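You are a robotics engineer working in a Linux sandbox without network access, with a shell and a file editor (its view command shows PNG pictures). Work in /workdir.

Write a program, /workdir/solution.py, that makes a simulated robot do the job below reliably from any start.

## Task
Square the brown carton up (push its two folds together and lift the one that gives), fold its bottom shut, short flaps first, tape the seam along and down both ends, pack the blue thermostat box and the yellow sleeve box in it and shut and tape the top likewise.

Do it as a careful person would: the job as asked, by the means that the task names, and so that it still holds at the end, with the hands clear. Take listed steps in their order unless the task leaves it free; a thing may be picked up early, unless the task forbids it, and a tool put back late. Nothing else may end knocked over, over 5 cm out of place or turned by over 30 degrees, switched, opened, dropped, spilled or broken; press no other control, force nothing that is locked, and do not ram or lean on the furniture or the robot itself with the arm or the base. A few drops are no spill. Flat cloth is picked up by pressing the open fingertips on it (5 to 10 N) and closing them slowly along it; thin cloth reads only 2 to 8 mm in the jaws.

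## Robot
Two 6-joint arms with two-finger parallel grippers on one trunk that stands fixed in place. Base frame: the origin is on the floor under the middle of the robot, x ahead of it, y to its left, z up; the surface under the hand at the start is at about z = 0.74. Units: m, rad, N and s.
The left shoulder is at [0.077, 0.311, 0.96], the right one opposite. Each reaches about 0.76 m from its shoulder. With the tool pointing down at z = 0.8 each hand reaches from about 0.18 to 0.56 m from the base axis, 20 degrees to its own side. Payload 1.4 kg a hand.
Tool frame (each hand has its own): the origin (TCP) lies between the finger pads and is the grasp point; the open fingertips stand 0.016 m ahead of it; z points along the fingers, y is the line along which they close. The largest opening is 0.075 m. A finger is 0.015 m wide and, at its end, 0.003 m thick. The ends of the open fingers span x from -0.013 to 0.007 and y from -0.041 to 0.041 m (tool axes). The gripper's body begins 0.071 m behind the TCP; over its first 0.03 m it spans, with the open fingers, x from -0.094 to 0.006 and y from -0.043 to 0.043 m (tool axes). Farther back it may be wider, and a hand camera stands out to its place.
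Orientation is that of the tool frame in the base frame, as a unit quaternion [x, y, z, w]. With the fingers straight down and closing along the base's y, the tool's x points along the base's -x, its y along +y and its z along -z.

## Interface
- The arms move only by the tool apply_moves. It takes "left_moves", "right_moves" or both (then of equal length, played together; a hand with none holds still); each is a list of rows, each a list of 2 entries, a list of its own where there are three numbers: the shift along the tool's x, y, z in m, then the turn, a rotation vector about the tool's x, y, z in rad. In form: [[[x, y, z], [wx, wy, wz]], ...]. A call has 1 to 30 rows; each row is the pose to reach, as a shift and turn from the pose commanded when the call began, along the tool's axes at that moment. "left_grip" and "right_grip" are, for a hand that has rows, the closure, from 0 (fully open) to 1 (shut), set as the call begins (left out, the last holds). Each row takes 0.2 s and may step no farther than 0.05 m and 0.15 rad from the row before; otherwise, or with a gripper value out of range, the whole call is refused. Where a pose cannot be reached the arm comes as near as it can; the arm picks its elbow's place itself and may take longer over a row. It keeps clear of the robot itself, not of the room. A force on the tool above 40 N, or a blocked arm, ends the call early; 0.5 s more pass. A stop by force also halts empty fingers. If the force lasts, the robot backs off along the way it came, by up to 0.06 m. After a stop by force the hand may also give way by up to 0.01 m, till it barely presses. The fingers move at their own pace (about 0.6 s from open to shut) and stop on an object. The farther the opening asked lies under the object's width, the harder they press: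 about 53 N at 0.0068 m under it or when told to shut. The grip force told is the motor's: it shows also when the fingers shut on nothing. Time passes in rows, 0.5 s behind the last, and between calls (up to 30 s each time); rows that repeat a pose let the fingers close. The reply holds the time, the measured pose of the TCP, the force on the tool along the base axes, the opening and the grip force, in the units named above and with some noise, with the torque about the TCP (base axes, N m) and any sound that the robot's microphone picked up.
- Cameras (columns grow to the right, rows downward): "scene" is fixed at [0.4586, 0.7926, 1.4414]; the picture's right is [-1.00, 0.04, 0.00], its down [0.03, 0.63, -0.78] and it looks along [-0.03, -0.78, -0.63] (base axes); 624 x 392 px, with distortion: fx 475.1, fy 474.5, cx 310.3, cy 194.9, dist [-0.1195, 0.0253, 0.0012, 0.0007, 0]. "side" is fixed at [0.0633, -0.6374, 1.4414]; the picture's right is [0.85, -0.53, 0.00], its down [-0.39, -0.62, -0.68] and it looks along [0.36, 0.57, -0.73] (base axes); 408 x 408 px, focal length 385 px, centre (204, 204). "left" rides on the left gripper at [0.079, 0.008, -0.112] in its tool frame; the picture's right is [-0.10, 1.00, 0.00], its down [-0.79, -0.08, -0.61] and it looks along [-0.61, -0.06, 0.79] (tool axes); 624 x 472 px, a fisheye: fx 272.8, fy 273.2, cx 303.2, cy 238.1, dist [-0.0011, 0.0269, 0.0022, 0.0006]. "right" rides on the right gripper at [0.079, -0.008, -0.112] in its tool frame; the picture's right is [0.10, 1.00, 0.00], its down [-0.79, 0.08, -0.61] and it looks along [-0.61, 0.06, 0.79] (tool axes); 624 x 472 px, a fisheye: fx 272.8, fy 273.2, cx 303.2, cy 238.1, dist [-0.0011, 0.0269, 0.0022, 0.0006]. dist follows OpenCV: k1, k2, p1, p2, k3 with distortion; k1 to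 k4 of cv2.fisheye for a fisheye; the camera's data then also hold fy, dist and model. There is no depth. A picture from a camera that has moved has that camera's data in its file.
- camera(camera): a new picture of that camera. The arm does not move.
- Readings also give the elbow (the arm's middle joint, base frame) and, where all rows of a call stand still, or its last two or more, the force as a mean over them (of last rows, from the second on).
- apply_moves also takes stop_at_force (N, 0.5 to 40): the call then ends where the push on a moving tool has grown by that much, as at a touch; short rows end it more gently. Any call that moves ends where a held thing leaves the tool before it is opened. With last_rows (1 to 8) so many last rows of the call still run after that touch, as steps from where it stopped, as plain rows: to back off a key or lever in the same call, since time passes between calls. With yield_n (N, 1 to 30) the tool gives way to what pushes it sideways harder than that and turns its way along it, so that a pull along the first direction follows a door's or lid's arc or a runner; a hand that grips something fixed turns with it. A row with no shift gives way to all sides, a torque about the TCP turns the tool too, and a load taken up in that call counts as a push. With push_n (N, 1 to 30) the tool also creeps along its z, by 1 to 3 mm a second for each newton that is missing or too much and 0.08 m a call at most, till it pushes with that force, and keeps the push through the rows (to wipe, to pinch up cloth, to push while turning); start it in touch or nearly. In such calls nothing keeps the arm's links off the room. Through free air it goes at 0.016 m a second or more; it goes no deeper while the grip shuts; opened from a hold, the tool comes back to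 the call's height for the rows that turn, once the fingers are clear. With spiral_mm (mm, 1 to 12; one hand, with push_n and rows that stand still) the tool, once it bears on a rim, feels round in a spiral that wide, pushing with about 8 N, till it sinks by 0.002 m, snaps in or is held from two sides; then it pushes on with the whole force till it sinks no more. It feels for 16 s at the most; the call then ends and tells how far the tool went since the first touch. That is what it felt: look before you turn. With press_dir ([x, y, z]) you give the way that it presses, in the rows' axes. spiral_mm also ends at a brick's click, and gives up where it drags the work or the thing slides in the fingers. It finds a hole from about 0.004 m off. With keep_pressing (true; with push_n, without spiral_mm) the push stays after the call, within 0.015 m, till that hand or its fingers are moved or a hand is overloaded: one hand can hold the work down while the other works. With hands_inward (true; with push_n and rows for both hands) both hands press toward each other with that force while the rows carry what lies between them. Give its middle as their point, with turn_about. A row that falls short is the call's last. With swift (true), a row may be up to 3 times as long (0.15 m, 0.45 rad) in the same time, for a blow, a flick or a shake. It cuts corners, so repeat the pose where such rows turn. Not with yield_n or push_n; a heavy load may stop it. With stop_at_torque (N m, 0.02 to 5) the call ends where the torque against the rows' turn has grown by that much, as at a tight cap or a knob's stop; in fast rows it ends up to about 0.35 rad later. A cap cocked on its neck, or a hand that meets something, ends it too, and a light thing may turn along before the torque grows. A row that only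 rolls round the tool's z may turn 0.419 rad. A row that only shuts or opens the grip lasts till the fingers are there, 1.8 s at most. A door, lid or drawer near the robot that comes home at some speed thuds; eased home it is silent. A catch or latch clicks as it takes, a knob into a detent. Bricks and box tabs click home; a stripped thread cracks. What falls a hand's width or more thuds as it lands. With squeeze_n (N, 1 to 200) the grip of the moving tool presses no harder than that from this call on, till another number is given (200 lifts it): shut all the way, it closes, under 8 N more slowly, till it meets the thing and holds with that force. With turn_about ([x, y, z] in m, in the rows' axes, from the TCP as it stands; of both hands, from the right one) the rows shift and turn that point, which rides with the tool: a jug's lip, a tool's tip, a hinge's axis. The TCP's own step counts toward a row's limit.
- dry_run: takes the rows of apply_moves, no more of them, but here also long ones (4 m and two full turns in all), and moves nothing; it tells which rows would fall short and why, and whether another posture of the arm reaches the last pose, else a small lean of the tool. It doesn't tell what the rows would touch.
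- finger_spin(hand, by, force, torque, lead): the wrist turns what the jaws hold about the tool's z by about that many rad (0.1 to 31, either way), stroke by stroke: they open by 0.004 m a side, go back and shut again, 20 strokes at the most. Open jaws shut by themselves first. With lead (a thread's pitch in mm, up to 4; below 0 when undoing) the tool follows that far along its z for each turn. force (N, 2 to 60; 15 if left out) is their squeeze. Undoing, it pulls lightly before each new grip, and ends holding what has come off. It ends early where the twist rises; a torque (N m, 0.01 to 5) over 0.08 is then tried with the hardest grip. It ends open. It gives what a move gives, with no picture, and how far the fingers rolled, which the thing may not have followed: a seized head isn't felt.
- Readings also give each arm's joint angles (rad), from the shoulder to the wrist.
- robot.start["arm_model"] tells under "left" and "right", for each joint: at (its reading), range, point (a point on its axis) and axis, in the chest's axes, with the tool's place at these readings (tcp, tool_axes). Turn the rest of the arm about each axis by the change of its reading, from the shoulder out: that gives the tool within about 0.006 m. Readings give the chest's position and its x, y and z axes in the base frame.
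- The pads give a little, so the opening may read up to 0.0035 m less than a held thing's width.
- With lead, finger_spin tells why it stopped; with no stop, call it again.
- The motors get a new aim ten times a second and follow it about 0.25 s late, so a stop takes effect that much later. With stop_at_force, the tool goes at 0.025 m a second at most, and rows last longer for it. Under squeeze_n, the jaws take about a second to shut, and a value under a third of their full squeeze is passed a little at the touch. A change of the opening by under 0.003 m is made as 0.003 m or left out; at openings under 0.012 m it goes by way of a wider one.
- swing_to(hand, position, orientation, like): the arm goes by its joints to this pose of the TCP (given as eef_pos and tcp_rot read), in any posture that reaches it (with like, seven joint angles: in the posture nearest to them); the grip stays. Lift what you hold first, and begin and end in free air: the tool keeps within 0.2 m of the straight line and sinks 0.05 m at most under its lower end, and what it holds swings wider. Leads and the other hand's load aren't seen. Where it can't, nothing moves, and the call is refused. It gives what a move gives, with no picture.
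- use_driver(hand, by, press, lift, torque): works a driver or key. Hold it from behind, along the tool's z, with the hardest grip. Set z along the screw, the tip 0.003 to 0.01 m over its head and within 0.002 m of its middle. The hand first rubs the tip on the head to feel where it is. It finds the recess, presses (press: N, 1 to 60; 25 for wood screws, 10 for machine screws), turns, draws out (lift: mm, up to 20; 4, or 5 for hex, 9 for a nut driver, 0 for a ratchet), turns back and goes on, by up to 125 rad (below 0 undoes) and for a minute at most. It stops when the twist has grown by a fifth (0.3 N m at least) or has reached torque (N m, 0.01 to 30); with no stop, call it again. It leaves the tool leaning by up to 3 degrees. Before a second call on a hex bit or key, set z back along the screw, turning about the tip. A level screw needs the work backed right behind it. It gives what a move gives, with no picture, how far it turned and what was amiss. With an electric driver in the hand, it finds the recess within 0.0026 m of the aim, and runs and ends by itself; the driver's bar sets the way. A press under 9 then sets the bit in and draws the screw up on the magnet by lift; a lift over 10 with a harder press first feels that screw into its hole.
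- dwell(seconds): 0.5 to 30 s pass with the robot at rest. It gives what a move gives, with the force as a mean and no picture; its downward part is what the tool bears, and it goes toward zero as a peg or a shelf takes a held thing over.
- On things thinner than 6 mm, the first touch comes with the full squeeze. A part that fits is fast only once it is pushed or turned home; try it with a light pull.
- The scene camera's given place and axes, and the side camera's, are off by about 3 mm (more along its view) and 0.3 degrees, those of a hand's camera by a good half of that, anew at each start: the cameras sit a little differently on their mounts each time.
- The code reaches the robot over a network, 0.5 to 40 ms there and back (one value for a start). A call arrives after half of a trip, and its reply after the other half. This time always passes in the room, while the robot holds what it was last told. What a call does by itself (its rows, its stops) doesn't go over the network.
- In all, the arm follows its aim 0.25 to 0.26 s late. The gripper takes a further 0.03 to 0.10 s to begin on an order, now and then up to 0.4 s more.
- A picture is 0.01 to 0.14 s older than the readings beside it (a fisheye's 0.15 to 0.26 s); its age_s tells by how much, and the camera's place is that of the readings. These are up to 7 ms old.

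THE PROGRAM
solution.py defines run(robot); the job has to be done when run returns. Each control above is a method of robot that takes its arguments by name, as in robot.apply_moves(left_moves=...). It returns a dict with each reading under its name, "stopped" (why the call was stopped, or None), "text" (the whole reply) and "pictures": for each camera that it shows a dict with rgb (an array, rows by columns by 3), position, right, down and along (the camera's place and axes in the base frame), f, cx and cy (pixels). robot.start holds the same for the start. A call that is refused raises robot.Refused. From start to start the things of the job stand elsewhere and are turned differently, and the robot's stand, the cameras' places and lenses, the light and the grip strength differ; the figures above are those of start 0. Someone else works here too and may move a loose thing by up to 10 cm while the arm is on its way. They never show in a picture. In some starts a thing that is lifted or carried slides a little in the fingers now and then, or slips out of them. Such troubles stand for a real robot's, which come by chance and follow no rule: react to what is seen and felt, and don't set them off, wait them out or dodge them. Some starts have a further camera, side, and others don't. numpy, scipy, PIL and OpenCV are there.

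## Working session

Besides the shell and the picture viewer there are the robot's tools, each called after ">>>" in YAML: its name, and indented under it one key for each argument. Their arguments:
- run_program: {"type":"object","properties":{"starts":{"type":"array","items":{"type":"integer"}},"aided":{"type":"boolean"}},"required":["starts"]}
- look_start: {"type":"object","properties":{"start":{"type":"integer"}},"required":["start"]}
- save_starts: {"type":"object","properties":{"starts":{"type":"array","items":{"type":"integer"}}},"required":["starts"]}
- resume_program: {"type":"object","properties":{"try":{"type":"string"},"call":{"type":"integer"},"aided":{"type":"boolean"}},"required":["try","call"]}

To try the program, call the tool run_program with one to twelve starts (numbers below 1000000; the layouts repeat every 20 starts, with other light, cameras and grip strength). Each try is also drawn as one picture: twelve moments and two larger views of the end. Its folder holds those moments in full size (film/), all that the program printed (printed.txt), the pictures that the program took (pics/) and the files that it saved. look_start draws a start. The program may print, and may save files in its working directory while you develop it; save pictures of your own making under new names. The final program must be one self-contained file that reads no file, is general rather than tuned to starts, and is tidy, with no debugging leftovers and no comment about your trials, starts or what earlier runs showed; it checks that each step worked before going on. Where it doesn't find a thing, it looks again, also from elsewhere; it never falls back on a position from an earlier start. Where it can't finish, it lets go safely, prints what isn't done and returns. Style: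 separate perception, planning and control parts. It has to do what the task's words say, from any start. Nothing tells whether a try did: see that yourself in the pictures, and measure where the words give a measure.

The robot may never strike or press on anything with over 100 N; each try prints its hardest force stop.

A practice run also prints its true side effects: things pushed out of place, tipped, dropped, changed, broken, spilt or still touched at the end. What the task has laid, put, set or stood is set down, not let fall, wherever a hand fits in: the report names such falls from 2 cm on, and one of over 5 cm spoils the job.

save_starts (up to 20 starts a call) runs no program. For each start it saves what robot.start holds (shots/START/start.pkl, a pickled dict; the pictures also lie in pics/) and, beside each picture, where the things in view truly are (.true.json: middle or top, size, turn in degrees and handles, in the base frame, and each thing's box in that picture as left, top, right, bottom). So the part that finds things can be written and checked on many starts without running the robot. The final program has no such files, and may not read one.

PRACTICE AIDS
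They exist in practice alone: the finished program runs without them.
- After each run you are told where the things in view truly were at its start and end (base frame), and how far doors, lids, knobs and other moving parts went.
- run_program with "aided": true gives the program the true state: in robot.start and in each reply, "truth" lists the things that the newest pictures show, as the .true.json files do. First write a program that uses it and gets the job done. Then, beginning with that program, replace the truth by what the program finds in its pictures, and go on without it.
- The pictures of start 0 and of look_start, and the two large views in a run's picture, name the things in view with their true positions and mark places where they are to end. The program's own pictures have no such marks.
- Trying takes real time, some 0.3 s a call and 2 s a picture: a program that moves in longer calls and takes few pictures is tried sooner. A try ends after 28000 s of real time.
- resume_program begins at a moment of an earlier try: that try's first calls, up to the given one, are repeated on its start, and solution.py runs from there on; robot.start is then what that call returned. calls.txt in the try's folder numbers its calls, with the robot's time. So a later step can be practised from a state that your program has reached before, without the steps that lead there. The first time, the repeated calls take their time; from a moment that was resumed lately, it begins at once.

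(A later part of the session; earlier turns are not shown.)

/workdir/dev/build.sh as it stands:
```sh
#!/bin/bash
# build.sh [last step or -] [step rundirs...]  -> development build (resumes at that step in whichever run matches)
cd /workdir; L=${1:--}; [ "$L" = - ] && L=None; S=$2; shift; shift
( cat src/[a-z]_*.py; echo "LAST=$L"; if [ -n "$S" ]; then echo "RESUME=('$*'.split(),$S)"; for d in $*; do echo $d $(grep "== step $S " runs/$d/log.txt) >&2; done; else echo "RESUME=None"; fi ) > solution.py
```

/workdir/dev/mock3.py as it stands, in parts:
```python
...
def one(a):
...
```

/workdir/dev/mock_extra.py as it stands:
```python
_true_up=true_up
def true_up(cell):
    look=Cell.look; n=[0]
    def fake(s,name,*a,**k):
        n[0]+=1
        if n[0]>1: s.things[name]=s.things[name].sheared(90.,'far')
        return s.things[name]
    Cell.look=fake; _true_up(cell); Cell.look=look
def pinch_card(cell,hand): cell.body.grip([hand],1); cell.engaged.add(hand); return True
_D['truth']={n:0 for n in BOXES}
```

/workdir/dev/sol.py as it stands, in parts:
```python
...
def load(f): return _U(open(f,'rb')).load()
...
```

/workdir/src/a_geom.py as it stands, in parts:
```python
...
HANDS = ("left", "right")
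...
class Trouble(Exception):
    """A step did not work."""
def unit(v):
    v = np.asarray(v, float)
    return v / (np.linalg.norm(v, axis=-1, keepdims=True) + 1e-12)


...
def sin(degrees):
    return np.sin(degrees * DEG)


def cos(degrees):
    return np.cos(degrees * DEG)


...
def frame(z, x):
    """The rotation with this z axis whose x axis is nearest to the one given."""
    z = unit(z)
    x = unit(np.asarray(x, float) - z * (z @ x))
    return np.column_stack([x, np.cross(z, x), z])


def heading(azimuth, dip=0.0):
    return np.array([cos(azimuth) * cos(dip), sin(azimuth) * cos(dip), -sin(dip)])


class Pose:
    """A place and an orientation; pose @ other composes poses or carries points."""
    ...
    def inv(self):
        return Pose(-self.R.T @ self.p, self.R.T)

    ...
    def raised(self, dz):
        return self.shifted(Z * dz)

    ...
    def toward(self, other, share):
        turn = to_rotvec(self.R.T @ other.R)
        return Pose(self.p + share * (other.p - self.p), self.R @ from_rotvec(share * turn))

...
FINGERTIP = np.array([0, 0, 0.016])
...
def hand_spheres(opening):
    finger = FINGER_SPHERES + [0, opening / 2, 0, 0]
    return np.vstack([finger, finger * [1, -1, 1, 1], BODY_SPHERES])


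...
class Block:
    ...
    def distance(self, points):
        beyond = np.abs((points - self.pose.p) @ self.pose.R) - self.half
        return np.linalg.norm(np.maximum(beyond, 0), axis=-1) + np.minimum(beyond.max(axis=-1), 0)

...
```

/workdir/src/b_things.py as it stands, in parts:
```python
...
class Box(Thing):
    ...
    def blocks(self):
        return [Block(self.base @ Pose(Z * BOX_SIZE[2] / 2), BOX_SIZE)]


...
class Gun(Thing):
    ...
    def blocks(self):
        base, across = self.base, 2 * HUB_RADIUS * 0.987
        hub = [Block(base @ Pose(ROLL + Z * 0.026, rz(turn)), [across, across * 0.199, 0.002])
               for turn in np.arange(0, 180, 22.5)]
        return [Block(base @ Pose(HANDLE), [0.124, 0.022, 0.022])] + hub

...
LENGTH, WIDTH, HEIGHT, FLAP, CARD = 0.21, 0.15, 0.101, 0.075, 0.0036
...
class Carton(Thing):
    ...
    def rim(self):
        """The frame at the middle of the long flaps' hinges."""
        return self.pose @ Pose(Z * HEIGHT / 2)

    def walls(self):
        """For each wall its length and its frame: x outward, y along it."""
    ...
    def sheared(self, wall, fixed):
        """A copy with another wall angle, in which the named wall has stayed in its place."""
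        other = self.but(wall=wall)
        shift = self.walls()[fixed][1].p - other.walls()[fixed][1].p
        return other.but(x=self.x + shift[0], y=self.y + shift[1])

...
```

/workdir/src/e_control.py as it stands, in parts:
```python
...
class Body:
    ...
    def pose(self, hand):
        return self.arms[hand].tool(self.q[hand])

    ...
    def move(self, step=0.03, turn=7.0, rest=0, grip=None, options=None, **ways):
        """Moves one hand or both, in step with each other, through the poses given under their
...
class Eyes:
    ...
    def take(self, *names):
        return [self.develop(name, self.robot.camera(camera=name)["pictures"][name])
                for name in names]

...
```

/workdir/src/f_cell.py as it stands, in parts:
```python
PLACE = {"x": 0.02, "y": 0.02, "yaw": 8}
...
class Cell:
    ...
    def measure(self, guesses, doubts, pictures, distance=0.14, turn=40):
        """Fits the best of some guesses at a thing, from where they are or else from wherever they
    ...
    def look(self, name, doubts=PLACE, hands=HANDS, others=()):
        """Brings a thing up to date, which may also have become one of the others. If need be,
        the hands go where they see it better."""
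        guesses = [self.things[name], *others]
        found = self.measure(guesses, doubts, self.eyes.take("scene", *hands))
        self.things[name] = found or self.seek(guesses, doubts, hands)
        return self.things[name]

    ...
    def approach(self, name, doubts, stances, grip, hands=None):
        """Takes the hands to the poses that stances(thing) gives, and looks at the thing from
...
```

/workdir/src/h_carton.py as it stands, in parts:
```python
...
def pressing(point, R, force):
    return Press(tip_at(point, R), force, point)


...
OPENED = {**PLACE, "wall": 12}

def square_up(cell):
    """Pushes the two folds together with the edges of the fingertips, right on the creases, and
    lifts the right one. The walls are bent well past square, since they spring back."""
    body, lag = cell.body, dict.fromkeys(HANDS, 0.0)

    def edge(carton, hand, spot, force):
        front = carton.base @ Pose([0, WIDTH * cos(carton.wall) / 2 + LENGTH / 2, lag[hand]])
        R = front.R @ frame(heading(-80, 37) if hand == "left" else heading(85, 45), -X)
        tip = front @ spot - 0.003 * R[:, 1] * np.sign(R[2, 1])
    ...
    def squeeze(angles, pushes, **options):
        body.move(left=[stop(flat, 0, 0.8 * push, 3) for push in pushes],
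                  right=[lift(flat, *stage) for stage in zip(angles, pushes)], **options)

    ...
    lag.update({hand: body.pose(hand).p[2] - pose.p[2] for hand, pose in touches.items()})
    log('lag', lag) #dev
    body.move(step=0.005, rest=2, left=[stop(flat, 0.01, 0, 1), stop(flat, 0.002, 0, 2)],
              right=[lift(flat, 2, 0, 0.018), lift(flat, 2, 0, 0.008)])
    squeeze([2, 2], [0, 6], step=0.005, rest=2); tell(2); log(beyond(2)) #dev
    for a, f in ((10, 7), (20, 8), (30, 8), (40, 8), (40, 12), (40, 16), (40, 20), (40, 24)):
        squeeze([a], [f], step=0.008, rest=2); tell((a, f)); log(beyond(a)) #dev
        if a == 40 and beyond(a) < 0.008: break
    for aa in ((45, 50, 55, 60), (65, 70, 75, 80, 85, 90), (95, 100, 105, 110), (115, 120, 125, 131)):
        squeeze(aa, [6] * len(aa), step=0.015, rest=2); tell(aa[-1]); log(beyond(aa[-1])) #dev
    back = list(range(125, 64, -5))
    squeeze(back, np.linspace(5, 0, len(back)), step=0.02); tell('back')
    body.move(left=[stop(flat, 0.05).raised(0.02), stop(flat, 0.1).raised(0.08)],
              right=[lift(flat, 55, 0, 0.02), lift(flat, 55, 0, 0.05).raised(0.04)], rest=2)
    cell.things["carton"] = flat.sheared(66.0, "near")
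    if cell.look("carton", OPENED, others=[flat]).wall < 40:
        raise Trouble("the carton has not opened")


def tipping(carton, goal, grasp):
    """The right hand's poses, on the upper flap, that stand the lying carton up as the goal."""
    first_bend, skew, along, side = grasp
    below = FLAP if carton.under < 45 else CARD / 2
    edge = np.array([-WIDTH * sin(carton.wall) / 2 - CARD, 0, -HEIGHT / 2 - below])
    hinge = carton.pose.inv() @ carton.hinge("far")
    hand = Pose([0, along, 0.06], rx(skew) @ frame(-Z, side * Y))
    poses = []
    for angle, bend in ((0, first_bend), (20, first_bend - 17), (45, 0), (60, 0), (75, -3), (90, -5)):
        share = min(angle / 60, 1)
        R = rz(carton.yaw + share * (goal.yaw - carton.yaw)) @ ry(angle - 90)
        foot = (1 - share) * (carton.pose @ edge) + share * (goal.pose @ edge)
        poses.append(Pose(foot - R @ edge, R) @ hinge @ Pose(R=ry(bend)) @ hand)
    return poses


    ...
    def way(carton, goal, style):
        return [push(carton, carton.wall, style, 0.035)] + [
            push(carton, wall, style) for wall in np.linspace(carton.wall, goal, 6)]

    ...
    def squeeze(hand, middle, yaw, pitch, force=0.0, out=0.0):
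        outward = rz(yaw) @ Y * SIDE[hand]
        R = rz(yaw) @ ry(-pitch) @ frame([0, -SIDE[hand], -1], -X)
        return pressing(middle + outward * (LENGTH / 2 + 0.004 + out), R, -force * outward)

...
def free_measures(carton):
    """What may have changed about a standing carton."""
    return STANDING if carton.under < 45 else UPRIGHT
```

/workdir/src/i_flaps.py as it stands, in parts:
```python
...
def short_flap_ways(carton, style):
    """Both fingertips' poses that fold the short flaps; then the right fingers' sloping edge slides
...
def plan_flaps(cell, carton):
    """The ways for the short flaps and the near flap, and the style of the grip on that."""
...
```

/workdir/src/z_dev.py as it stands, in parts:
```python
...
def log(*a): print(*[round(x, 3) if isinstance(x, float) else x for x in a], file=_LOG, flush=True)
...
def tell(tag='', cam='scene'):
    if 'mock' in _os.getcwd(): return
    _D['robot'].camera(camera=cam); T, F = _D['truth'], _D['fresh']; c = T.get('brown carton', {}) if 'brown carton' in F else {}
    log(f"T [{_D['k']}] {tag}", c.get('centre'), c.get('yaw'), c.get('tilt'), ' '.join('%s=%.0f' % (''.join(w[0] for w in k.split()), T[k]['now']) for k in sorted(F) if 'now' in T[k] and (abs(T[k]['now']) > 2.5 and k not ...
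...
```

>>> resume_program:
  try: "044_start4"
  call: 90
  aided: true

```text
start 4: the program ran to its end; ended at 165 s after 28 calls; force stops 1, the hardest at 45 N; side effects: carton right is still touched; carton back is still touched; carton left is still touched; picture: runs/049_start4/film.png
truly, at the start (base frame, m): brown carton middle [0.314, -0.172, 0.742], turned -84.0 degrees; blue thermostat box middle [0.305, 0.028, 0.76], turned -161.0 degrees; brown carton inside top [0.27, -0.177, 0.818], turned -84.0 degrees; yellow sleeve box middle [0.371, 0.174, 0.76], turned 172.0 degrees; brown carton back wall middle [0.33, -0.321, 0.751], turned to 178.0 degrees (shut 90.0, open 0.0); brown carton left wall middle [0.311, -0.142, 0.748], turned to 2.0 degrees (shut 90.0, open 0.0); brown carton front top flap middle [0.403, -0.163, 0.742], turned to 0.0 degrees (shut 90.0, open 0.0); brown carton left top flap middle [0.396, -0.133, 0.748], turned to 0.0 degrees (shut 90.0, open 0.0); brown carton back top flap middle [0.418, -0.312, 0.751], turned to 0.0 degrees (shut 90.0, open 0.0); brown carton right wall middle [0.333, -0.351, 0.744], turned to 2.0 degrees (shut 90.0, open 0.0); brown carton right top flap middle [0.417, -0.342, 0.744], turned to -0.0 degrees (shut 90.0, open 0.0); brown carton front bottom flap middle [0.226, -0.181, 0.742], turned to 0.0 degrees (shut 90.0, open 0.0); brown carton left bottom flap middle [0.227, -0.151, 0.748], turned to 0.0 degrees (shut 90.0, open 0.0); brown carton back bottom flap middle [0.241, -0.33, 0.751], turned to 0.0 degrees (shut 90.0, open 0.0); brown carton right bottom flap middle [0.248, -0.36, 0.744], turned to -0.0 degrees (shut 90.0, open 0.0); leaflet middle [0.586,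 -0.114, 0.873], turned -89.0 degrees
truly, at the end (base frame, m): brown carton middle [0.345, -0.098, 0.749], turned -92.0 degrees; blue thermostat box middle [0.508, 0.203, 0.76], turned 178.0 degrees; brown carton inside top [0.3, -0.102, 0.826], turned -92.0 degrees; yellow sleeve box middle [0.334, 0.204, 0.76], turned -180.0 degrees; brown carton left wall middle [0.35, 0.058, 0.814], turned to 135.0 degrees (shut 90.0, open 0.0); brown carton right wall middle [0.343, -0.154, 0.801], turned to 135.0 degrees (shut 90.0, open 0.0); brown carton left bottom flap middle [0.265, 0.06, 0.814], turned to 0.0 degrees (shut 90.0, open 0.0); brown carton right bottom flap middle [0.258, -0.152, 0.801], turned to 0.0 degrees (shut 90.0, open 0.0); brown carton back wall middle [0.348, 0.001, 0.866], turned to 45.0 degrees (shut 90.0, open 0.0); brown carton left top flap middle [0.435, 0.054, 0.814], turned to 1.0 degrees (shut 90.0, open 0.0); brown carton right top flap middle [0.428, -0.157, 0.801], turned to 0.0 degrees (shut 90.0, open 0.0); brown carton back bottom flap middle [0.259, 0.003, 0.866], turned to 0.0 degrees (shut 90.0, open 0.0); brown carton front bottom flap middle [0.256, -0.095, 0.749], turned to 0.5 degrees (shut 90.0, open 0.0); brown carton back top flap middle [0.437, -0.002, 0.866], turned to 0.0 degrees (shut 90.0, open 0.0); brown carton front top flap middle [0.434, -0.1, 0.749], turned to 0.1 degrees (shut 90.0, open 0.0); leaflet middle [0.586, -0.114, 0.873], turned -89.0 degrees
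truly, parts that move: brown carton back wall turns from 90 (shut) to 0 (open) degrees: 178 at the start, 45 to 178 on the way, 45 at the end; brown carton left wall turns from 90 (shut) to 0 (open) degrees: 2 at the start, 2 to 135 on the way, 135 at the end; brown carton front top flap turns from 90 (shut) to 0 (open) degrees: 0 at the start, 0 to 0.1 on the way, 0.1 at the end; brown carton left top flap turns from 90 (shut) to 0 (open) degrees: 0 at the start, 0 to 1 on the way, 1 at the end; brown carton back top flap turns from 90 (shut) to 0 (open) degrees: 0 at the start, 0 to 0 on the way, 0 at the end; brown carton right wall turns from 90 (shut) to 0 (open) degrees: 2 at the start, 2 to 135 on the way, 135 at the end; brown carton right top flap turns from 90 (shut) to 0 (open) degrees: -0 at the start, -0 to -0 on the way, 0 at the end; brown carton front bottom flap turns from 90 (shut) to 0 (open) degrees: 0 at the start, 0 to 0.5 on the way, 0.5 at the end
failed in square_up Stopped('a move stopped: stopped in row 6 (right hand): the force on the tool passed its limit at 45
```

```bash
cd /workdir; W=150 dev/lg 049_start4 5 | sed '/== step 6/,$d'; dev/lg 049_start4 6 '^T|^#|!!|TEXT|=='
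```

```text
== step 5 square_up at call 91 t=0 real=2
 [92] t=142 l [0.337 0.062 0.792] e[ 1.  1. -0.] 0.6d F[-1.  0.  2.] w0.000
 [93] t=144 r [ 0.342 -0.378  0.794] e[ 0. -2.  0.] 0.5d F[-3.  3.  1.] w0.000
# [96] fit1 carton q=0.98 sc24/24 le63/65 ri71/73 x=0.339 y=-0.158 yaw=0 sd2.2  n[-3  2  0] f[-5  2  0] l[-3  2  0] r[-4  2  0] | 
 [97] t=147 l [0.333 0.054 0.751] e[-3. -0.  4.] 0.9d F[-3.  6.  7.] w0.000 r [ 0.339 -0.373  0.752] e[-0. -3.  3.] 0.6d F[ 1. -5.  7.] w0.000
lag {'left': -0.0012906377108627964, 'right': -0.001243634582090758}
 [98] t=148 l [0.335 0.04  0.75 ] e[ 2. -1.  6.] 1.4d F[1. 9. 9.] w0.000 r [ 0.337 -0.361  0.757] e[-2. -1. -0.] 0.3d F[ 2. -3. -3.] w0.000
 [99] t=151 l [0.334 0.035 0.75 ] e[0. 2. 1.] 0.5d F[-2. 10.  7.] w0.000 r [ 0.336 -0.347  0.756] e[  2. -13. -10.] 5.1d F[  2. -10.   1.] w0.000
T [100] 2 [0.343, -0.083, 0.742] -90.0 0 
-0.004
 [101] t=152 l [0.333 0.034 0.751] e[-1.  3. -0.] 0.7d F[-2.  9.  6.] w0.000 r [ 0.338 -0.347  0.772] e[  4. -17. -16.] 7.1d F[ 0. -8. -0.] w0.000
T [102] (10, 7) [0.342, -0.084, 0.747] -89.0 2 
-0.002
 [103] t=154 l [0.333 0.035 0.751] e[-1.  5. -2.] 1.2d F[-2. 10.  4.] w0.000 r [ 0.34  -0.344  0.795] e[  6. -22. -19.] 9.0d F[  3. -13.  -2.] w0.000
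T [104] (20, 8) [0.343, -0.083, 0.753] -89.0 6 
0.001
 [105] t=156 l [0.333 0.035 0.751] e[-1.  5. -2.] 1.2d F[ 0. 13.  4.] w0.000 r [ 0.342 -0.34   0.814] e[  7. -27. -22.] 10.4d F[  2. -16.   0.] w0.000
T [106] (30, 8) [0.343, -0.082, 0.758] -89.0 9 
0.006
 [107] t=157 l [0.332 0.035 0.751] e[-1.  5. -2.] 1.2d F[-0. 11.  3.] w0.000 r [ 0.337 -0.319  0.842] e[  2. -18. -13.] 6.4d F[ -0. -12.   4.] w0.000
T [108] (40, 8) [0.344, -0.084, 0.742] -89.0 0 lw=36 rw=36
0.001
 [109] t=159 l [0.332 0.035 0.75 ] e[-1.  2.  1.] 0.6d F[-1.  7.  8.] w0.000 r [ 0.336 -0.27   0.886] e[ 0. -3.  2.] 0.3d F[ 4. -9.  6.] w0.000
T [110] 60 [0.344, -0.084, 0.742] -90.0 0 lw=62 rw=62
-0.005
 [111] t=161 l [0.332 0.035 0.75 ] e[-1.  2.  1.] 0.7d F[-2.  7.  8.] w0.000 r [ 0.334 -0.193  0.904] e[-1.  3.  4.] 1.9d F[-1. -2.  2.] w0.000
T [112] 90 [0.347, -0.085, 0.743] -91.0 1 lw=94 rw=94
-0.006
 [113] t=163 l [0.332 0.035 0.75 ] e[-1.  2.  1.] 0.7d F[-1.  6.  8.] w0.000 r [ 0.333 -0.143  0.893] e[-2.  4.  5.] 1.9d F[ 1. -0.  4.] w0.000
T [114] 110 [0.347, -0.085, 0.743] -91.0 1 lw=114 rw=114
-0.006
 [115] t=165 l [0.333 0.036 0.751] e[-1.  4.  1.] 1.1d F[1. 5. 1.] w0.000 r [ 0.331 -0.114  0.869] e[ -3. -12.  11.] 2.0d F[ 1. -4.  3.] w0.000
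   TEXT ['stops so far: 1, the hardest at 45 N', 'stopped in row 6 (right hand): the force on the tool passed its limit at 45 N (the readings are from
!! Stopped('a move stopped: stopped in row 6 (right hand): the force on the tool passed its limit at 45 N (the readings are from after the stop); the 
```

```bash
cd /workdir; python3 - <<'E'
s=open('src/h_carton.py').read()
s=s.replace('(115, 120, 125, 131)):\n        squeeze(aa, [6] * len(aa)','(115, 120, 124, 128)):\n        squeeze(aa, [3] * len(aa)')
s=s.replace('np.linspace(5, 0, len(back))','np.linspace(2, 0, len(back))')
open('src/h_carton.py','w').write(s)
E
dev/build.sh 7 5 044_start4 044_start12 044_start19
```

```text
044_start4 == step 5 square_up at call 90 t=138 real=184
044_start12 == step 5 square_up at call 85 t=129 real=185
044_start19 == step 5 square_up at call 87 t=129 real=179
```

>>> resume_program:
  try: "044_start12"
  call: 85
  aided: true

```text
start 12: the program ran to its end; ended at 282 s after 90 calls; force stops 0; side effects: none; picture: runs/050_start12/film.png
truly, at the start (base frame, m): brown carton middle [0.345, -0.226, 0.742], turned -102.0 degrees; blue thermostat box middle [0.278, 0.025, 0.76], turned 143.0 degrees; brown carton inside top [0.301, -0.217, 0.818], turned -102.0 degrees; yellow sleeve box middle [0.502, 0.158, 0.76], turned -85.0 degrees; brown carton front bottom flap middle [0.258, -0.208, 0.742], turned to 0.0 degrees (shut 90.0, open 0.0); brown carton left bottom flap middle [0.268, -0.179, 0.748], turned to 0.0 degrees (shut 90.0, open 0.0); brown carton left wall middle [0.351, -0.196, 0.748], turned to 2.0 degrees (shut 90.0, open 0.0); brown carton back bottom flap middle [0.228, -0.355, 0.751], turned to 0.0 degrees (shut 90.0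, open 0.0); brown carton back wall middle [0.315, -0.373, 0.751], turned to 178.0 degrees (shut 90.0, open 0.0); brown carton right bottom flap middle [0.226, -0.385, 0.744], turned to -0.0 degrees (shut 90.0, open 0.0); brown carton right wall middle [0.309, -0.402, 0.744], turned to 2.0 degrees (shut 90.0, open 0.0); brown carton front top flap middle [0.432, -0.244, 0.742], turned to 0.0 degrees (shut 90.0, open 0.0); brown carton left top flap middle [0.434, -0.213, 0.748], turned to 0.0 degrees (shut 90.0, open 0.0); brown carton back top flap middle [0.402, -0.391, 0.751], turned to 0.0 degrees (shut 90.0, open 0.0); leaflet middle [0.602, -0.258, 0.873], turned -105.0 degrees; red tape gun middle [0.454, -0.584, 0.769], turned -5.0 degrees
truly, at the end (base frame, m): brown carton middle [0.292, -0.102, 0.866], turned -77.0 degrees; blue thermostat box middle [0.338, 0.204, 0.76], turned -180.0 degrees; brown carton inside top [0.367, -0.085, 0.911], turned -77.0 degrees; yellow sleeve box middle [0.502, 0.205, 0.76], turned 0.0 degrees; brown carton back bottom flap middle [0.44, -0.069, 0.955], turned to 2.1 degrees (shut 90.0, open 0.0); brown carton left wall middle [0.344, 0.019, 0.866], turned to 89.7 degrees (shut 90.0, open 0.0); brown carton left bottom flap middle [0.343, 0.02, 0.951], turned to -1.5 degrees (shut 90.0, open 0.0); brown carton right bottom flap middle [0.39, -0.19, 0.951], turned to 0.0 degrees (shut 90.0, open 0.0); brown carton front bottom flap middle [0.292, -0.102, 0.955], turned to 0.9 degrees (shut 90.0, open 0.0); brown carton left top flap middle [0.344, 0.019, 0.782], turned to 0.0 degrees (shut 90.0, open 0.0); brown carton back wall middle [0.442, -0.069, 0.866], turned to 90.3 degrees (shut 90.0, open 0.0); brown carton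 right wall middle [0.39, -0.19, 0.866], turned to 89.7 degrees (shut 90.0, open 0.0); brown carton front top flap middle [0.292, -0.102, 0.778], turned to 1.3 degrees (shut 90.0, open 0.0); brown carton back top flap middle [0.441, -0.069, 0.778], turned to 1.2 degrees (shut 90.0, open 0.0); brown carton right top flap middle [0.39, -0.189, 0.782], turned to 0.6 degrees (shut 90.0, open 0.0); leaflet middle [0.602, -0.259, 0.873], turned -105.0 degrees
truly, parts that move: brown carton front bottom flap turns from 90 (shut) to 0 (open) degrees: 0 at the start, 0 to 0.9 on the way, 0.9 at the end; brown carton left bottom flap turns from 90 (shut) to 0 (open) degrees: 0 at the start, -3.5 to 0 on the way, -1.5 at the end; brown carton left wall turns from 90 (shut) to 0 (open) degrees: 2 at the start, 2 to 135 on the way, 89.7 at the end; brown carton back bottom flap turns from 90 (shut) to 0 (open) degrees: 0 at the start, -36.2 to 10.7 on the way, 2.1 at the end; brown carton back wall turns from 90 (shut) to 0 (open) degrees: 178 at the start, 45 to 178 on the way, 90.3 at the end; brown carton right bottom flap turns from 90 (shut) to 0 (open) degrees: -0 at the start, -0 to -0 on the way, 0 at the end; brown carton right wall turns from 90 (shut) to 0 (open) degrees: 2 at the start, 2 to 135 on the way, 89.7 at the end; brown carton front top flap turns from 90 (shut) to 0 (open) degrees: 0 at the start, -0.8 to 4.3 on the way, 1.3 at the end
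```

```bash
cd /workdir; W=130 dev/lg 050_start12 5 '^T|^#|!!|TEXT|==|^-?0'
```

```text
== step 5 square_up at call 86 t=0 real=108
# [91] fit1 carton q=0.99 sc14/14 le66/67 ri70/71 x=0.374 y=-0.158 yaw=-15 sd2.1  n[-5  1  0] f[-6  1  0] l[-6  1  0] r[-6  1  0] 
T [95] 2 [0.401, -0.08, 0.742] -105.0 0 
-0.008
T [97] (10, 7) [0.4, -0.085, 0.746] -105.0 2 
-0.002
T [99] (20, 8) [0.401, -0.085, 0.745] -105.0 2 lw=13 rw=13
-0.001
T [101] (30, 8) [0.4, -0.085, 0.742] -105.0 0 lw=27 rw=27
-0.001
T [103] (40, 8) [0.4, -0.085, 0.742] -105.0 0 lw=37 rw=37
-0.0
T [105] 60 [0.401, -0.084, 0.742] -105.0 0 lw=58 rw=58
-0.0
T [107] 90 [0.401, -0.085, 0.743] -106.0 1 lw=91 rw=91
-0.002
T [109] 110 [0.401, -0.085, 0.743] -106.0 1 lw=111 rw=111
-0.002
T [111] 128 [0.397, -0.099, 0.749] -106.0 4 lw=135 rw=135
0.002
T [113] back [0.4, -0.097, 0.742] -106.0 0 lw=72 rw=72
# [117] fit2 carton q=0.87 sc9/9 le79/91 ri69/80 x=0.386 y=-0.127 yaw=-16 wall=64 sd1.9  n[-5  1  0] f[-5 -1 -1] l[-4 -1 -1] r[-4 
== step 6 stand_bottom_up at call 117 t=162 real=157
# [120] fit3 carton q=0.94 sc35/39 ri83/86 x=0.386 y=-0.126 yaw=-17 wall=66 sd2.7  n[-5  1  0] f[-4  2  0] l[-3  0  0] r[-5  2  0]
T [126] stood [0.289, -0.075, 0.866] -81.0 90 bbf=10 lw=84 rw=84
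T [128] first lifted [0.298, -0.073, 0.865] -81.0 79 lw=84 rw=84
T [130] first down [0.29, -0.07, 0.866] -81.0 89 bbf=10 lw=82 rw=82
# [134] fit4 carton q=0.92 sc32/32 le96/109 ri135/145 x=0.363 y=-0.068 yaw=9 wall=81 sway=-0 near=0 left=-2 far=8 right=1 sd1.8  n
# [138] fit5 carton q=0.94 sc32/32 le104/111 ri134/145 x=0.363 y=-0.068 yaw=9 wall=81 sway=-0 near=1 left=-3 far=7 right=1 sd1.8  
T [140] pushed 110 [0.306, -0.133, 0.867] -81.0 89 bbf=10 lw=107 rw=107
T [142] back [0.306, -0.133, 0.867] -81.0 89 bbf=10 lw=107 rw=107
T [144] 110 lifted [0.303, -0.076, 0.864] -81.0 78 lw=85 rw=85
T [146] 110 down [0.29, -0.072, 0.866] -81.0 90 bbf=10 lw=83 rw=83
T [148] pushed 134 [0.34, -0.18, 0.87] -83.0 89 bbf=10 lbf=-4 lw=124 rw=124
T [150] back [0.303, -0.125, 0.867] -81.0 89 bbf=10 lw=103 rw=103
T [152] 134 lifted [0.303, -0.078, 0.865] -81.0 79 lw=85 rw=85
T [154] 134 down [0.292, -0.075, 0.866] -81.0 89 bbf=10 lw=84 rw=84
T [156] pushed 134 [0.339, -0.18, 0.87] -83.0 89 bbf=10 lbf=-4 lw=124 rw=124
T [159] back [0.308, -0.136, 0.868] -81.0 89 bbf=10 lw=106 rw=106
T [161] 134 lifted [0.304, -0.08, 0.866] -81.0 78 lw=85 rw=85
T [163] 134 down [0.296, -0.077, 0.867] -81.0 89 bbf=10 lw=85 rw=85
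T [165] pushed 96 [0.297, -0.102, 0.867] -81.0 89 bbf=10 lw=94 rw=94
T [167] back [0.297, -0.102, 0.867] -81.0 89 bbf=10 lw=94 rw=94
T [170] free [0.292, -0.102, 0.866] -77.0 90 lw=90 rw=90
T [172] later [0.292, -0.102, 0.866] -77.0 90 lw=90 rw=90
== step 7 fold_flaps at call 172 t=282 real=339
```

```bash
cd /workdir; rm -f src/x_exp.py
python3 - <<'E'
s=open('src/h_carton.py').read()
a=s.index('def square_up(cell):'); b=s.index('def tipping(')
new='''class Folds:
    """The poses in which the edges of the fingertips bear right on the lying carton's two folds.
    Only there does a squeeze open it. 'lag' is how much higher each hand feels the table."""

    def __init__(self, carton):
        self.front = carton.base @ Pose(Y * (WIDTH * cos(carton.wall) + LENGTH) / 2)
        self.lag = dict.fromkeys(HANDS, 0.0)

    def edge(self, hand, spot, force):
        R = self.front.R @ frame(heading(-80, 37) if hand == "left" else heading(85, 45), -X)
        tip = self.front.raised(self.lag[hand]) @ spot - 0.003 * R[:, 1] * np.sign(R[2, 1])
        return pressing(tip, R, self.front.R @ force)

    @staticmethod
    def chord(wall):
        return np.array([0, -LENGTH - WIDTH * cos(wall), CARD + WIDTH * sin(wall)])

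    def left(self, push=0.0, out=0.0, down=0.0):
        return self.edge("left", [0, out, 0.0048], [0, -push, -down])

    def right(self, wall, push=0.0, out=0.0):
        chord = self.chord(wall)
        return self.edge("right", chord - out * Y, -push * unit(chord))

    def squeezing(self, walls, push):
        return {"left": [self.left(0.8 * push, down=3)], "right": [self.right(w, push) for w in walls]}

    def outside(self, wall, pose):
        """How far a pose of the right hand is outside the fold of a carton that is open so far."""
        return (pose.p - self.right(wall).p) @ self.front.R @ unit(self.chord(wall))


def set_tips_to_folds(cell):
    """Feels for the table beside the folds, and closes in on them."""
    body = cell.body
    doubts = PLACE if cell.things["carton"].wall < 5 else OPENED
    carton = cell.approach("carton", doubts, lambda c: {
        "left": Folds(c).left(out=0.025).raised(0.04),
        "right": Folds(c).right(c.wall, out=0.025).raised(0.035)}, grip=1)
    folds, wall = Folds(carton), carton.wall
    touches = {"left": folds.left(out=0.018, down=2),
               "right": folds.edge("right", folds.chord(wall) * Y + [0, -0.018, 0.0042], -2 * Z)}
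    body.move(step=0.012, rest=3, **{hand: [p, p.raised(-0.005)] for hand, p in touches.items()})
    folds.lag = {hand: body.pose(hand).p[2] - pose.p[2] for hand, pose in touches.items()}
    log('lag', folds.lag) #dev
    body.move(step=0.005, rest=2, left=[folds.left(0, 0.01, 1), folds.left(0, 0.002, 2)],
              right=[folds.right(wall, out=0.018), folds.right(wall, out=0.008)])
    body.move(step=0.005, rest=2, **folds.squeezing([wall], 6))
    return carton, folds


def square_up(cell):
    """Pushes the two folds together and lifts the right one. The walls are bent well past square,
    since they spring back."""
    body = cell.body
    flat, folds = set_tips_to_folds(cell)
    half, rest = max(flat.wall, 40), flat.wall
    body.move(step=0.008, rest=2, **folds.squeezing(np.linspace(flat.wall, half, 6), 8))
    for push in (12, 16, 20, 24):
        if folds.outside(half, body.pose("right")) > 0.008:
            body.move(step=0.004, rest=3, **folds.squeezing([half], push))
    tell('half'); log(folds.outside(half, body.pose("right"))) #dev
    opened = cell.measure([flat.sheared(half, "near")], OPENED, cell.eyes.take("scene", *HANDS), 0.01, 5)
    if opened and opened.wall > 25:
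        body.move(step=0.015, **folds.squeezing(np.linspace(half, 112, 12), 3))
        body.move(step=0.005, rest=3, **folds.squeezing([116, 120, 125], 3))
        tell('far') #dev
        half, rest = 120, 62.0
    body.move(step=0.02, **folds.squeezing(np.linspace(half, rest - 2, 12), 1))
    body.move(rest=2, left=[folds.left(out=0.05).raised(0.02), folds.left(out=0.1).raised(0.08)],
              right=[folds.right(rest, out=0.04), folds.right(rest, out=0.06).raised(0.05)])
    cell.things["carton"] = flat.sheared(max(rest, 10.0), "near")
    if cell.look("carton", OPENED).wall < 45:
        raise Trouble("the carton has not opened")


'''
open('src/h_carton.py','w').write(s[:a]+new+s[b:])
E
dev/build.sh 6; OMP_NUM_THREADS=1 python3 dev/mock3.py 4 19; dev/build.sh 8 5 044_start4 044_start12 044_start19
```

```text
start 19 31 calls 80 s robot 1 s cpu {'margin': (0.18, 1), 'fixed': (0.057, 24, 'right'), 'arms': (0.034, 18)}
start 4 32 calls 80 s robot 2 s cpu {'margin': (0.2, 9), 'fixed': (0.005, 18, 'left'), 'arms': (0.057, 18)}044_start4 == step 5 square_up at call 90 t=138 real=184
044_start12 == step 5 square_up at call 85 t=129 real=185
044_start19 == step 5 square_up at call 87 t=129 real=179
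```

>>> resume_program:
  try: "044_start19"
  call: 87
  aided: true

```text
start 19: the program ran to its end; ended at 249 s after 76 calls; force stops 0; side effects: carton back bottom is still touched; picture: runs/051_start19/film.png
truly, at the start (base frame, m): brown carton middle [0.4, -0.152, 0.742], turned -87.0 degrees; blue thermostat box middle [0.406, 0.105, 0.76], turned -89.0 degrees; brown carton inside top [0.356, -0.154, 0.818], turned -87.0 degrees; yellow sleeve box middle [0.52, 0.207, 0.76], turned -124.0 degrees; brown carton left bottom flap middle [0.314, -0.127, 0.748], turned to 0.0 degrees (shut 90.0, open 0.0); brown carton front bottom flap middle [0.312, -0.157, 0.742], turned to 0.0 degrees (shut 90.0, open 0.0); brown carton left wall middle [0.399, -0.122, 0.748], turned to 2.0 degrees (shut 90.0, open 0.0); brown carton back bottom flap middle [0.32, -0.306, 0.751], turned to 0.0 degrees (shut 90.0, open 0.0); brown carton left top flap middle [0.484, -0.118, 0.748], turned to 0.0 degrees (shut 90.0, open 0.0); brown carton back wall middle [0.408, -0.302, 0.751], turned to 178.0 degrees (shut 90.0, open 0.0); brown carton front top flap middle [0.489, -0.147, 0.742], turned to 0.0 degrees (shut 90.0, open 0.0); brown carton right bottom flap middle [0.325, -0.336, 0.744], turned to -0.0 degrees (shut 90.0, open 0.0); brown carton right wall middle [0.41, -0.332, 0.744], turned to 2.0 degrees (shut 90.0, open 0.0); brown carton back top flap middle [0.497, -0.297, 0.751], turned to 0.0 degrees (shut 90.0, open 0.0)
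truly, at the end (base frame, m): brown carton middle [0.277, -0.015, 0.871], turned -10.0 degrees; blue thermostat box middle [0.338, 0.203, 0.76], turned 0.0 degrees; brown carton inside top [0.29, 0.063, 0.912], turned -10.0 degrees; yellow sleeve box middle [0.504, 0.204, 0.76], turned -180.0 degrees; brown carton front bottom flap middle [0.278, -0.012, 0.959], turned to -1.1 degrees (shut 90.0, open 0.0); brown carton left bottom flap middle [0.238, 0.047, 0.953], turned to 1.4 degrees (shut 90.0, open 0.0); brown carton right bottom flap middle [0.446, 0.01, 0.953], turned to 1.2 degrees (shut 90.0, open 0.0); brown carton back bottom flap middle [0.413, 0.103, 0.931], turned to -65.4 degrees (shut 90.0, open 0.0); brown carton right wall middle [0.446, 0.006, 0.869], turned to 40.5 degrees (shut 90.0, open 0.0); brown carton back wall middle [0.406, 0.066, 0.866], turned to 139.5 degrees (shut 90.0, open 0.0); brown carton left wall middle [0.237, 0.045, 0.868], turned to 40.5 degrees (shut 90.0, open 0.0); brown carton front top flap middle [0.277, -0.019, 0.782], turned to -0.7 degrees (shut 90.0, open 0.0); brown carton right top flap middle [0.446, 0.002, 0.784], turned to -0.9 degrees (shut 90.0, open 0.0); brown carton back top flap middle [0.407, 0.067, 0.778], turned to -6.8 degrees (shut 90.0, open 0.0); brown carton left top flap middle [0.236, 0.042, 0.784], turned to -1.3 degrees (shut 90.0, open 0.0); leaflet middle [0.773, -0.123, 0.873], turned -98.0 degrees
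truly, parts that move: brown carton left bottom flap turns from 90 (shut) to 0 (open) degrees: 0 at the start, 0 to 6.6 on the way, 1.4 at the end; brown carton front bottom flap turns from 90 (shut) to 0 (open) degrees: 0 at the start, -6.6 to 0.1 on the way, -1.1 at the end; brown carton left wall turns from 90 (shut) to 0 (open) degrees: 2 at the start, 2 to 132.7 on the way, 40.5 at the end; brown carton back bottom flap turns from 90 (shut) to 0 (open) degrees: 0 at the start, -65.4 to 8.1 on the way, -65.4 at the end; brown carton left top flap turns from 90 (shut) to 0 (open) degrees: 0 at the start, -1.4 to 0 on the way, -1.3 at the end; brown carton back wall turns from 90 (shut) to 0 (open) degrees: 178 at the start, 47.3 to 178 on the way, 139.5 at the end; brown carton front top flap turns from 90 (shut) to 0 (open) degrees: 0 at the start, -10.4 to 11.9 on the way, -0.7 at the end; brown carton right bottom flap turns from 90 (shut) to 0 (open) degrees: -0 at the start, -1.5 to 4.5 on the way, 1.2 at the end
failed in fold_flaps Trouble('the carton is not to be seen')
```

```bash
cd /workdir; W=170 dev/lg 051_start19 5 '^T|^#|!!|TEXT|==|^-?0|choose'
```

```text
== step 5 square_up at call 88 t=0 real=1
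# [93] fit1 carton q=0.98 sc14/14 le65/66 ri70/72 x=0.414 y=-0.158 yaw=-14 sd2.1  n[-3  1  0] f[-4  1  0] l[-2  1  0] r[-4  1  0] | 
T [98] half [0.434, -0.087, 0.742] -104.0 0 lw=36 rw=36
0.002
# [101] fit2 carton q=0.87 sc9/9 le65/72 ri66/80 x=0.416 y=-0.145 yaw=-14 wall=35 sd2.0  n[-3  2  0] f[-4  1 -1] l[-3  1 -1] r[-4  3 -1] | lw=36
T [104] far [0.435, -0.1, 0.748] -105.0 3 lw=133 rw=133
# [109] fit3 carton q=0.89 sc14/14 le81/92 ri70/80 x=0.425 y=-0.131 yaw=-16 wall=63 sd1.9  n[-1  0  0] f[-2 -1  0] l[-1  0  0] r[-3  0 -1] | lw=63
== step 6 stand_bottom_up at call 109 t=160 real=44
choose stand the carton up  0.024
# [113] fit4 carton q=0.97 sc54/55 ri78/81 x=0.428 y=-0.130 yaw=-16 wall=64 sd2.6  n[2 0 0] f[1 1 1] l[2 1 1] r[0 1 0] | lw=63
T [119] stood [0.277, -0.028, 0.866] -81.0 90 bbf=8 lw=67 rw=67
choose square the carton (-80, 35) 0.045
# [123] fit5 carton q=0.89 sc37/37 le106/123 ri83/93 x=0.352 y=-0.044 yaw=9 wall=66 sway=-0 near=-1 left=-1 far=3 right=-1 sd1.9  n[ 0  3 -1] f[0 1 0] l[0 3 0] r[-1  3 -1
choose square the carton (-80, 35) 0.047
T [125] pushed 96 [0.276, -0.097, 0.866] -81.0 90 bbf=8 lw=94 rw=94
# [129] fit6 carton q=0.92 sc49/49 le99/114 ri132/143 x=0.352 y=-0.077 yaw=9 wall=93 sway=0 near=-1 left=-1 far=7 right=-1 sd1.7  n[1 4 0] f[ 1  2 -1] l[0 3 0] r[ 1  3 -1
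T [132] free [0.272, -0.095, 0.866] -78.0 90 lw=88 rw=88
== step 7 fold_flaps at call 132 t=199 real=102
choose fold the short flaps (90, 0) 0.013
choose fold the near flap (20, 0) 0.017
# [137] fit7 carton q=0.93 sc25/25 le93/95 ri95/110 x=0.346 y=-0.082 yaw=12 wall=87 sway=1 near=-1 left=-1 far=1 right=-2 sd2.0  n[-1  1  1] f[-1 -1 -2] l[-1  0 -1] r[-2 
choose fold the short flaps (90, 0) 0.012
choose fold the near flap (20, 0) 0.023
T [139] short [0.296, -0.048, 0.866] -40.0 90 fbf=-5 ftf=-4 lw=23 rbf=4 rw=23
T [141] slid [0.265, 0.033, 0.866] -30.0 91 bbf=-4 fbf=-5 rbf=4
T [143] bar [0.264, 0.029, 0.866] -24.0 91 bbf=-3 fbf=-5 rbf=3
choose fold the short flaps (90, 0) 0.012
choose fold the near flap (20, 0) 0.023
# [146] fit8 carton q=0.17 sc4/36 le16/82 x=0.340 y=-0.069 yaw=2 wall=89 sway=-4 near=2 left=90 far=6 right=90 sd11.4  l[72 15 -1] f[  5 -62   4] l[100   1  -2] f[-23 -48
# [151] fit9 carton q=0.53 le67/100 sc1/9 si1/22 x=0.319 y=0.068 yaw=69 wall=56 sway=1 near=-8 left=90 far=1 right=90 sd3.7  n[-6 -7  0] r[ 6 22 -3] n[ 17 -37  -3] r[-17 
   TEXT ['the left forearm leant on something, up to 5 N']
# [155] fit10 carton q=0.16 le4/99 le16/107 sc2/14 si24/71 x=0.316 y=0.028 yaw=-53 wall=109 sway=2 near=2 left=90 far=3 right=90 sd3.9  r[-38 -42  -1] l[-4 19 -1] n[21 13
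# [160] fit11 carton q=0.13 le0/77 le26/86 le13/108 sc0/21 si1/24 x=0.370 y=-0.007 yaw=80 wall=86 sway=2 near=9 left=90 far=-8 right=90 sd3.3  l[-12  28  -6] f[-17   3  -
!! Trouble('the carton is not to be seen') 
```

```bash
cd /workdir; dev/lg 051_start19 7 | head -14; sed -n 52,60p dev/exp25.py; dev/sp <<'E'
k=load('/workdir/runs/051_start19/fit7.pkl')['thing']
W=short_flap_ways(k,(90,0)); rim=k.rim.inv()
for h in HANDS:
  for i,p in enumerate(W[h][:9]):
    S=hand_spheres(0); C=p@S[:,:3]
    d=[(b.distance(C)-S[:,3]) for b in k.blocks()]
    print(h,i,(rim@(p@FINGERTIP)*1e3).round(),{n:round(d[3*j+1].min()*1e3) for j,n in enumerate(k.walls())})
E
```

```text
== step 7 fold_flaps at call 132 t=199 real=102
choose fold the short flaps (90, 0) 0.013
choose fold the near flap (20, 0) 0.017
 [133] t=202 l [0.342 0.072 0.976] e[ 0. -2.  1.] 0.1d F[-4.  2. -1.] w0.000
 [134] t=208 r [ 0.391 -0.225  0.975] e[-1. -0.  1.] 0.7d F[-4.  2. -1.] w0.000
# [137] fit7 carton q=0.93 sc25/25 le93/95 ri95/110 x=0.346 y=-0.082 yaw=12 wall=87 sway=1 near=-1 left=-1 far=1 right=-2 sd2.0  n[-1  1  1] f[-1 -1 -2] l[-1  0 -1] r[-2  0 -1] | lw=88
choose fold the short flaps (90, 0) 0.012
choose fold the near flap (20, 0) 0.023
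 [138] t=214 l [ 0.341 -0.001  0.926] e[-0. -2.  4.] 0.7d F[ 2. -1.  4.] w0.000 r [ 0.38  -0.124  0.95 ] e[ 3. 13. 27.] 8.1d F[-0. -5. 15.] w0.000
T [139] short [0.296, -0.048, 0.866] -40.0 90 fbf=-5 ftf=-4 lw=23 rbf=4 rw=23
 [140] t=217 l [0.339 0.014 0.911] e[ 1.  3. -0.] 1.3d F[2. 2. 2.] w0.000 r [ 0.358 -0.028  0.951] e[ 5.  9. 22.] 6.1d F[ 2. -7. 12.] w0.000
T [141] slid [0.265, 0.033, 0.866] -30.0 91 bbf=-4 fbf=-5 rbf=4
 [142] t=221 l [0.331 0.078 0.976] e[ 1. -1. -0.] 0.5d F[ 4. -3.  0.] w0.000 r [ 0.361 -0.022  0.948] e[10. 19. 36.] 11.4d F[ 2. -4. 18.] w0.000
T [143] bar [0.264, 0.029, 0.866] -24.0 91 bbf=-3 fbf=-5 rbf=3
    def fl(h,a,r=0.06,lag=0.008):
        s=SG[h]; n=np.array([0,s,0]); c=(cl if s<0 else cr)
        return tip(c+n*(r*np.sin(a*D)+(lag-0.006)*np.cos(a*D))+[0,0,r*np.cos(a*D)+0.002*np.sin(a*D)],Rl if s<0 else Rr)
    b.go('right',(fl('right',-40)[0]+[0,-0.03,0.07],Rr))
    b.both([fl('left',-30)],[fl('right',-30)],1,1)
    def arc(a0,a1,r=0.06):
        A=np.linspace(a0,a1,int(abs(a1-a0)/6)+1)[1:]; b.play({h:[fl(h,a,r) for a in A] for h in SG}); st(a1,'side')
    arc(-30,30); arc(30,60); arc(60,90,0.05); b.cam('left'); b.cam('right'); arc(90,20,0.05);  arc(20,110,0.045); arc(110,130,0.04); b.cam('right'); arc(130,20,0.045); b.cam('right')
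    # live from 74
left 0 [ 17. 142.  45.] {'near': 93, 'far': 54, 'left': 28, 'right': 245}
left 1 [ 16. 123.  54.] {'near': 86, 'far': 42, 'left': 9, 'right': 226}
left 2 [ 15. 108.  57.] {'near': 84, 'far': 33, 'left': -6, 'right': 211}
left 3 [14. 92. 55.] {'near': 83, 'far': 26, 'left': -10, 'right': 195}
left 4 [14. 77. 49.] {'near': 82, 'far': 20, 'left': -3, 'right': 180}
left 5 [13. 65. 40.] {'near': 73, 'far': 10, 'left': -8, 'right': 167}
left 6 [13. 62. 24.] {'near': 57, 'far': 2, 'left': -12, 'right': 164}
left 7 [13. 64. 10.] {'near': 46, 'far': -3, 'left': -11, 'right': 165}
left 8 [13. 67.  4.] {'near': 42, 'far': -4, 'left': -11, 'right': 168}
right 0 [  13. -142.   45.] {'near': 92, 'far': 64, 'left': 244, 'right': 27}
right 1 [  14. -123.   54.] {'near': 84, 'far': 55, 'left': 225, 'right': 8}
right 2 [  15. -108.   57.] {'near': 77, 'far': 47, 'left': 209, 'right': -7}
right 3 [ 16. -92.  55.] {'near': 72, 'far': 39, 'left': 194, 'right': -11}
right 4 [ 16. -77.  49.] {'near': 68, 'far': 34, 'left': 179, 'right': -4}
right 5 [ 17. -65.  40.] {'near': 64, 'far': 29, 'left': 166, 'right': -7}
right 6 [ 17. -55.  27.] {'near': 59, 'far': 25, 'left': 156, 'right': -15}
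right 7 [ 18. -49.  13.] {'near': 53, 'far': 17, 'left': 150, 'right': -9}
right 8 [ 18. -47.   4.] {'near': 52, 'far': 15, 'left': 148, 'right': -10}
```

```bash
cd /workdir; sed -n 48,51p dev/exp25.py; cat > src/x_exp.py <<'E'


def fold_flaps(cell):
    body = cell.body
    carton = cell.approach("carton", free_measures(cell.things["carton"]), lambda c: {
        hand: way[0] for hand, way in plan_flaps(cell, c)[0].items()}, grip=1)
    ways = plan_flaps(cell, carton)[0]
    for i in range(1, 5):
        for s in (0.5, 1):
            body.move(step=0.009, rest=1, **{hand: [way[i - 1].toward(way[i], s)] for hand, way in ways.items()}); tell((i, s))
            T = _D['truth']; log('   ', [(n[0], np.round((carton.rim.inv() @ T[n]['centre']) * 1e3)) for n in ('left wall', 'right wall', 'left bottom flap', 'right bottom flap')], [np.round(carton.rim.inv() @ body.pose(h) @ FINGERTIP * 1e3) for h in HANDS])
            if i in (2, 3): cell.eyes.take(*HANDS)
E
dev/build.sh 8 7 051_start19
```

```text
    b.go('left',tip([0.335,yl-0.008,0.978],Rl),tip([0.335,yl+0.04,0.978],Rl),step=0.008); st('left off','side')
    b.grip('right',0); b.go('right',(b.cmd['right'][0]+[-0.01,0,0.035],b.cmd['right'][1])); st('free','side')
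    T=b.truth; cl=np.array(T['left wall']['centre']); cr=np.array(T['right wall']['centre']); cl[2]=cr[2]=0.9165; log(cl,cr)
    Rl=frame([0.3,-0.2,-1],[-1,0,0]); Rr=frame([0.3,0.2,-1],[-1,0,0])051_start19 == step 7 fold_flaps at call 132 t=199 real=102
```

>>> resume_program:
  try: "051_start19"
  call: 132
  aided: true

```text
start 19: the program ran to its end; ended at 218 s after 33 calls; force stops 0; side effects: carton left bottom is still touched; carton right bottom is still touched; carton front bottom is still touched; picture: runs/052_start19/film.png
truly, at the start (base frame, m): brown carton middle [0.4, -0.152, 0.742], turned -87.0 degrees; blue thermostat box middle [0.406, 0.105, 0.76], turned -89.0 degrees; brown carton inside top [0.356, -0.154, 0.818], turned -87.0 degrees; yellow sleeve box middle [0.52, 0.207, 0.76], turned -124.0 degrees; brown carton left bottom flap middle [0.314, -0.127, 0.748], turned to 0.0 degrees (shut 90.0, open 0.0); brown carton front bottom flap middle [0.312, -0.157, 0.742], turned to 0.0 degrees (shut 90.0, open 0.0); brown carton left wall middle [0.399, -0.122, 0.748], turned to 2.0 degrees (shut 90.0, open 0.0); brown carton back bottom flap middle [0.32, -0.306, 0.751], turned to 0.0 degrees (shut 90.0, open 0.0); brown carton left top flap middle [0.484, -0.118, 0.748], turned to 0.0 degrees (shut 90.0, open 0.0); brown carton back wall middle [0.408, -0.302, 0.751], turned to 178.0 degrees (shut 90.0, open 0.0); brown carton front top flap middle [0.489, -0.147, 0.742], turned to 0.0 degrees (shut 90.0, open 0.0); brown carton right bottom flap middle [0.325, -0.336, 0.744], turned to -0.0 degrees (shut 90.0, open 0.0); brown carton right wall middle [0.41, -0.332, 0.744], turned to 2.0 degrees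 (shut 90.0, open 0.0); brown carton back top flap middle [0.497, -0.297, 0.751], turned to 0.0 degrees (shut 90.0, open 0.0)
truly, at the end (base frame, m): brown carton middle [0.308, -0.077, 0.866], turned -47.0 degrees; blue thermostat box middle [0.338, 0.203, 0.76], turned 0.0 degrees; brown carton inside top [0.365, -0.025, 0.911], turned -47.0 degrees; yellow sleeve box middle [0.504, 0.204, 0.76], turned -180.0 degrees; brown carton left bottom flap middle [0.314, -0.003, 0.951], turned to 3.7 degrees (shut 90.0, open 0.0); brown carton right bottom flap middle [0.456, -0.157, 0.951], turned to 2.6 degrees (shut 90.0, open 0.0); brown carton front bottom flap middle [0.308, -0.077, 0.955], turned to -0.8 degrees (shut 90.0, open 0.0); brown carton left wall middle [0.314, -0.001, 0.866], turned to 43.9 degrees (shut 90.0, open 0.0); brown carton back bottom flap middle [0.461, -0.083, 0.955], turned to 0.0 degrees (shut 90.0, open 0.0); brown carton right wall middle [0.456, -0.159, 0.866], turned to 43.9 degrees (shut 90.0, open 0.0); brown carton back wall middle [0.461, -0.083, 0.866], turned to 136.1 degrees (shut 90.0, open 0.0); brown carton left top flap middle [0.314, 0.0, 0.782], turned to -1.4 degrees (shut 90.0, open 0.0); brown carton right top flap middle [0.456, -0.158, 0.782], turned to 1.0 degrees (shut 90.0, open 0.0); brown carton front top flap middle [0.309, -0.077, 0.778], turned to 0.4 degrees (shut 90.0, open 0.0); brown carton back top flap middle [0.461, -0.083, 0.778], turned to 0.7 degrees (shut 90.0, open 0.0); leaflet middle [0.773, -0.123, 0.873], turned -98.0 degrees
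truly, parts that move: brown carton left bottom flap turns from 90 (shut) to 0 (open) degrees: 0 at the start, 0 to 4.4 on the way, 3.7 at the end; brown carton front bottom flap turns from 90 (shut) to 0 (open) degrees: 0 at the start, -0.8 to 0.1 on the way, -0.8 at the end; brown carton left wall turns from 90 (shut) to 0 (open) degrees: 2 at the start, 2 to 132.7 on the way, 43.9 at the end; brown carton back bottom flap turns from 90 (shut) to 0 (open) degrees: 0 at the start, -23.3 to 8.1 on the way, 0 at the end; brown carton left top flap turns from 90 (shut) to 0 (open) degrees: 0 at the start, -1.4 to 0 on the way, -1.4 at the end; brown carton back wall turns from 90 (shut) to 0 (open) degrees: 178 at the start, 47.3 to 178 on the way, 136.1 at the end; brown carton front top flap turns from 90 (shut) to 0 (open) degrees: 0 at the start, 0 to 11.9 on the way, 0.4 at the end; brown carton right bottom flap turns from 90 (shut) to 0 (open) degrees: -0 at the start, -1.5 to 3.9 on the way, 2.6 at the end
```

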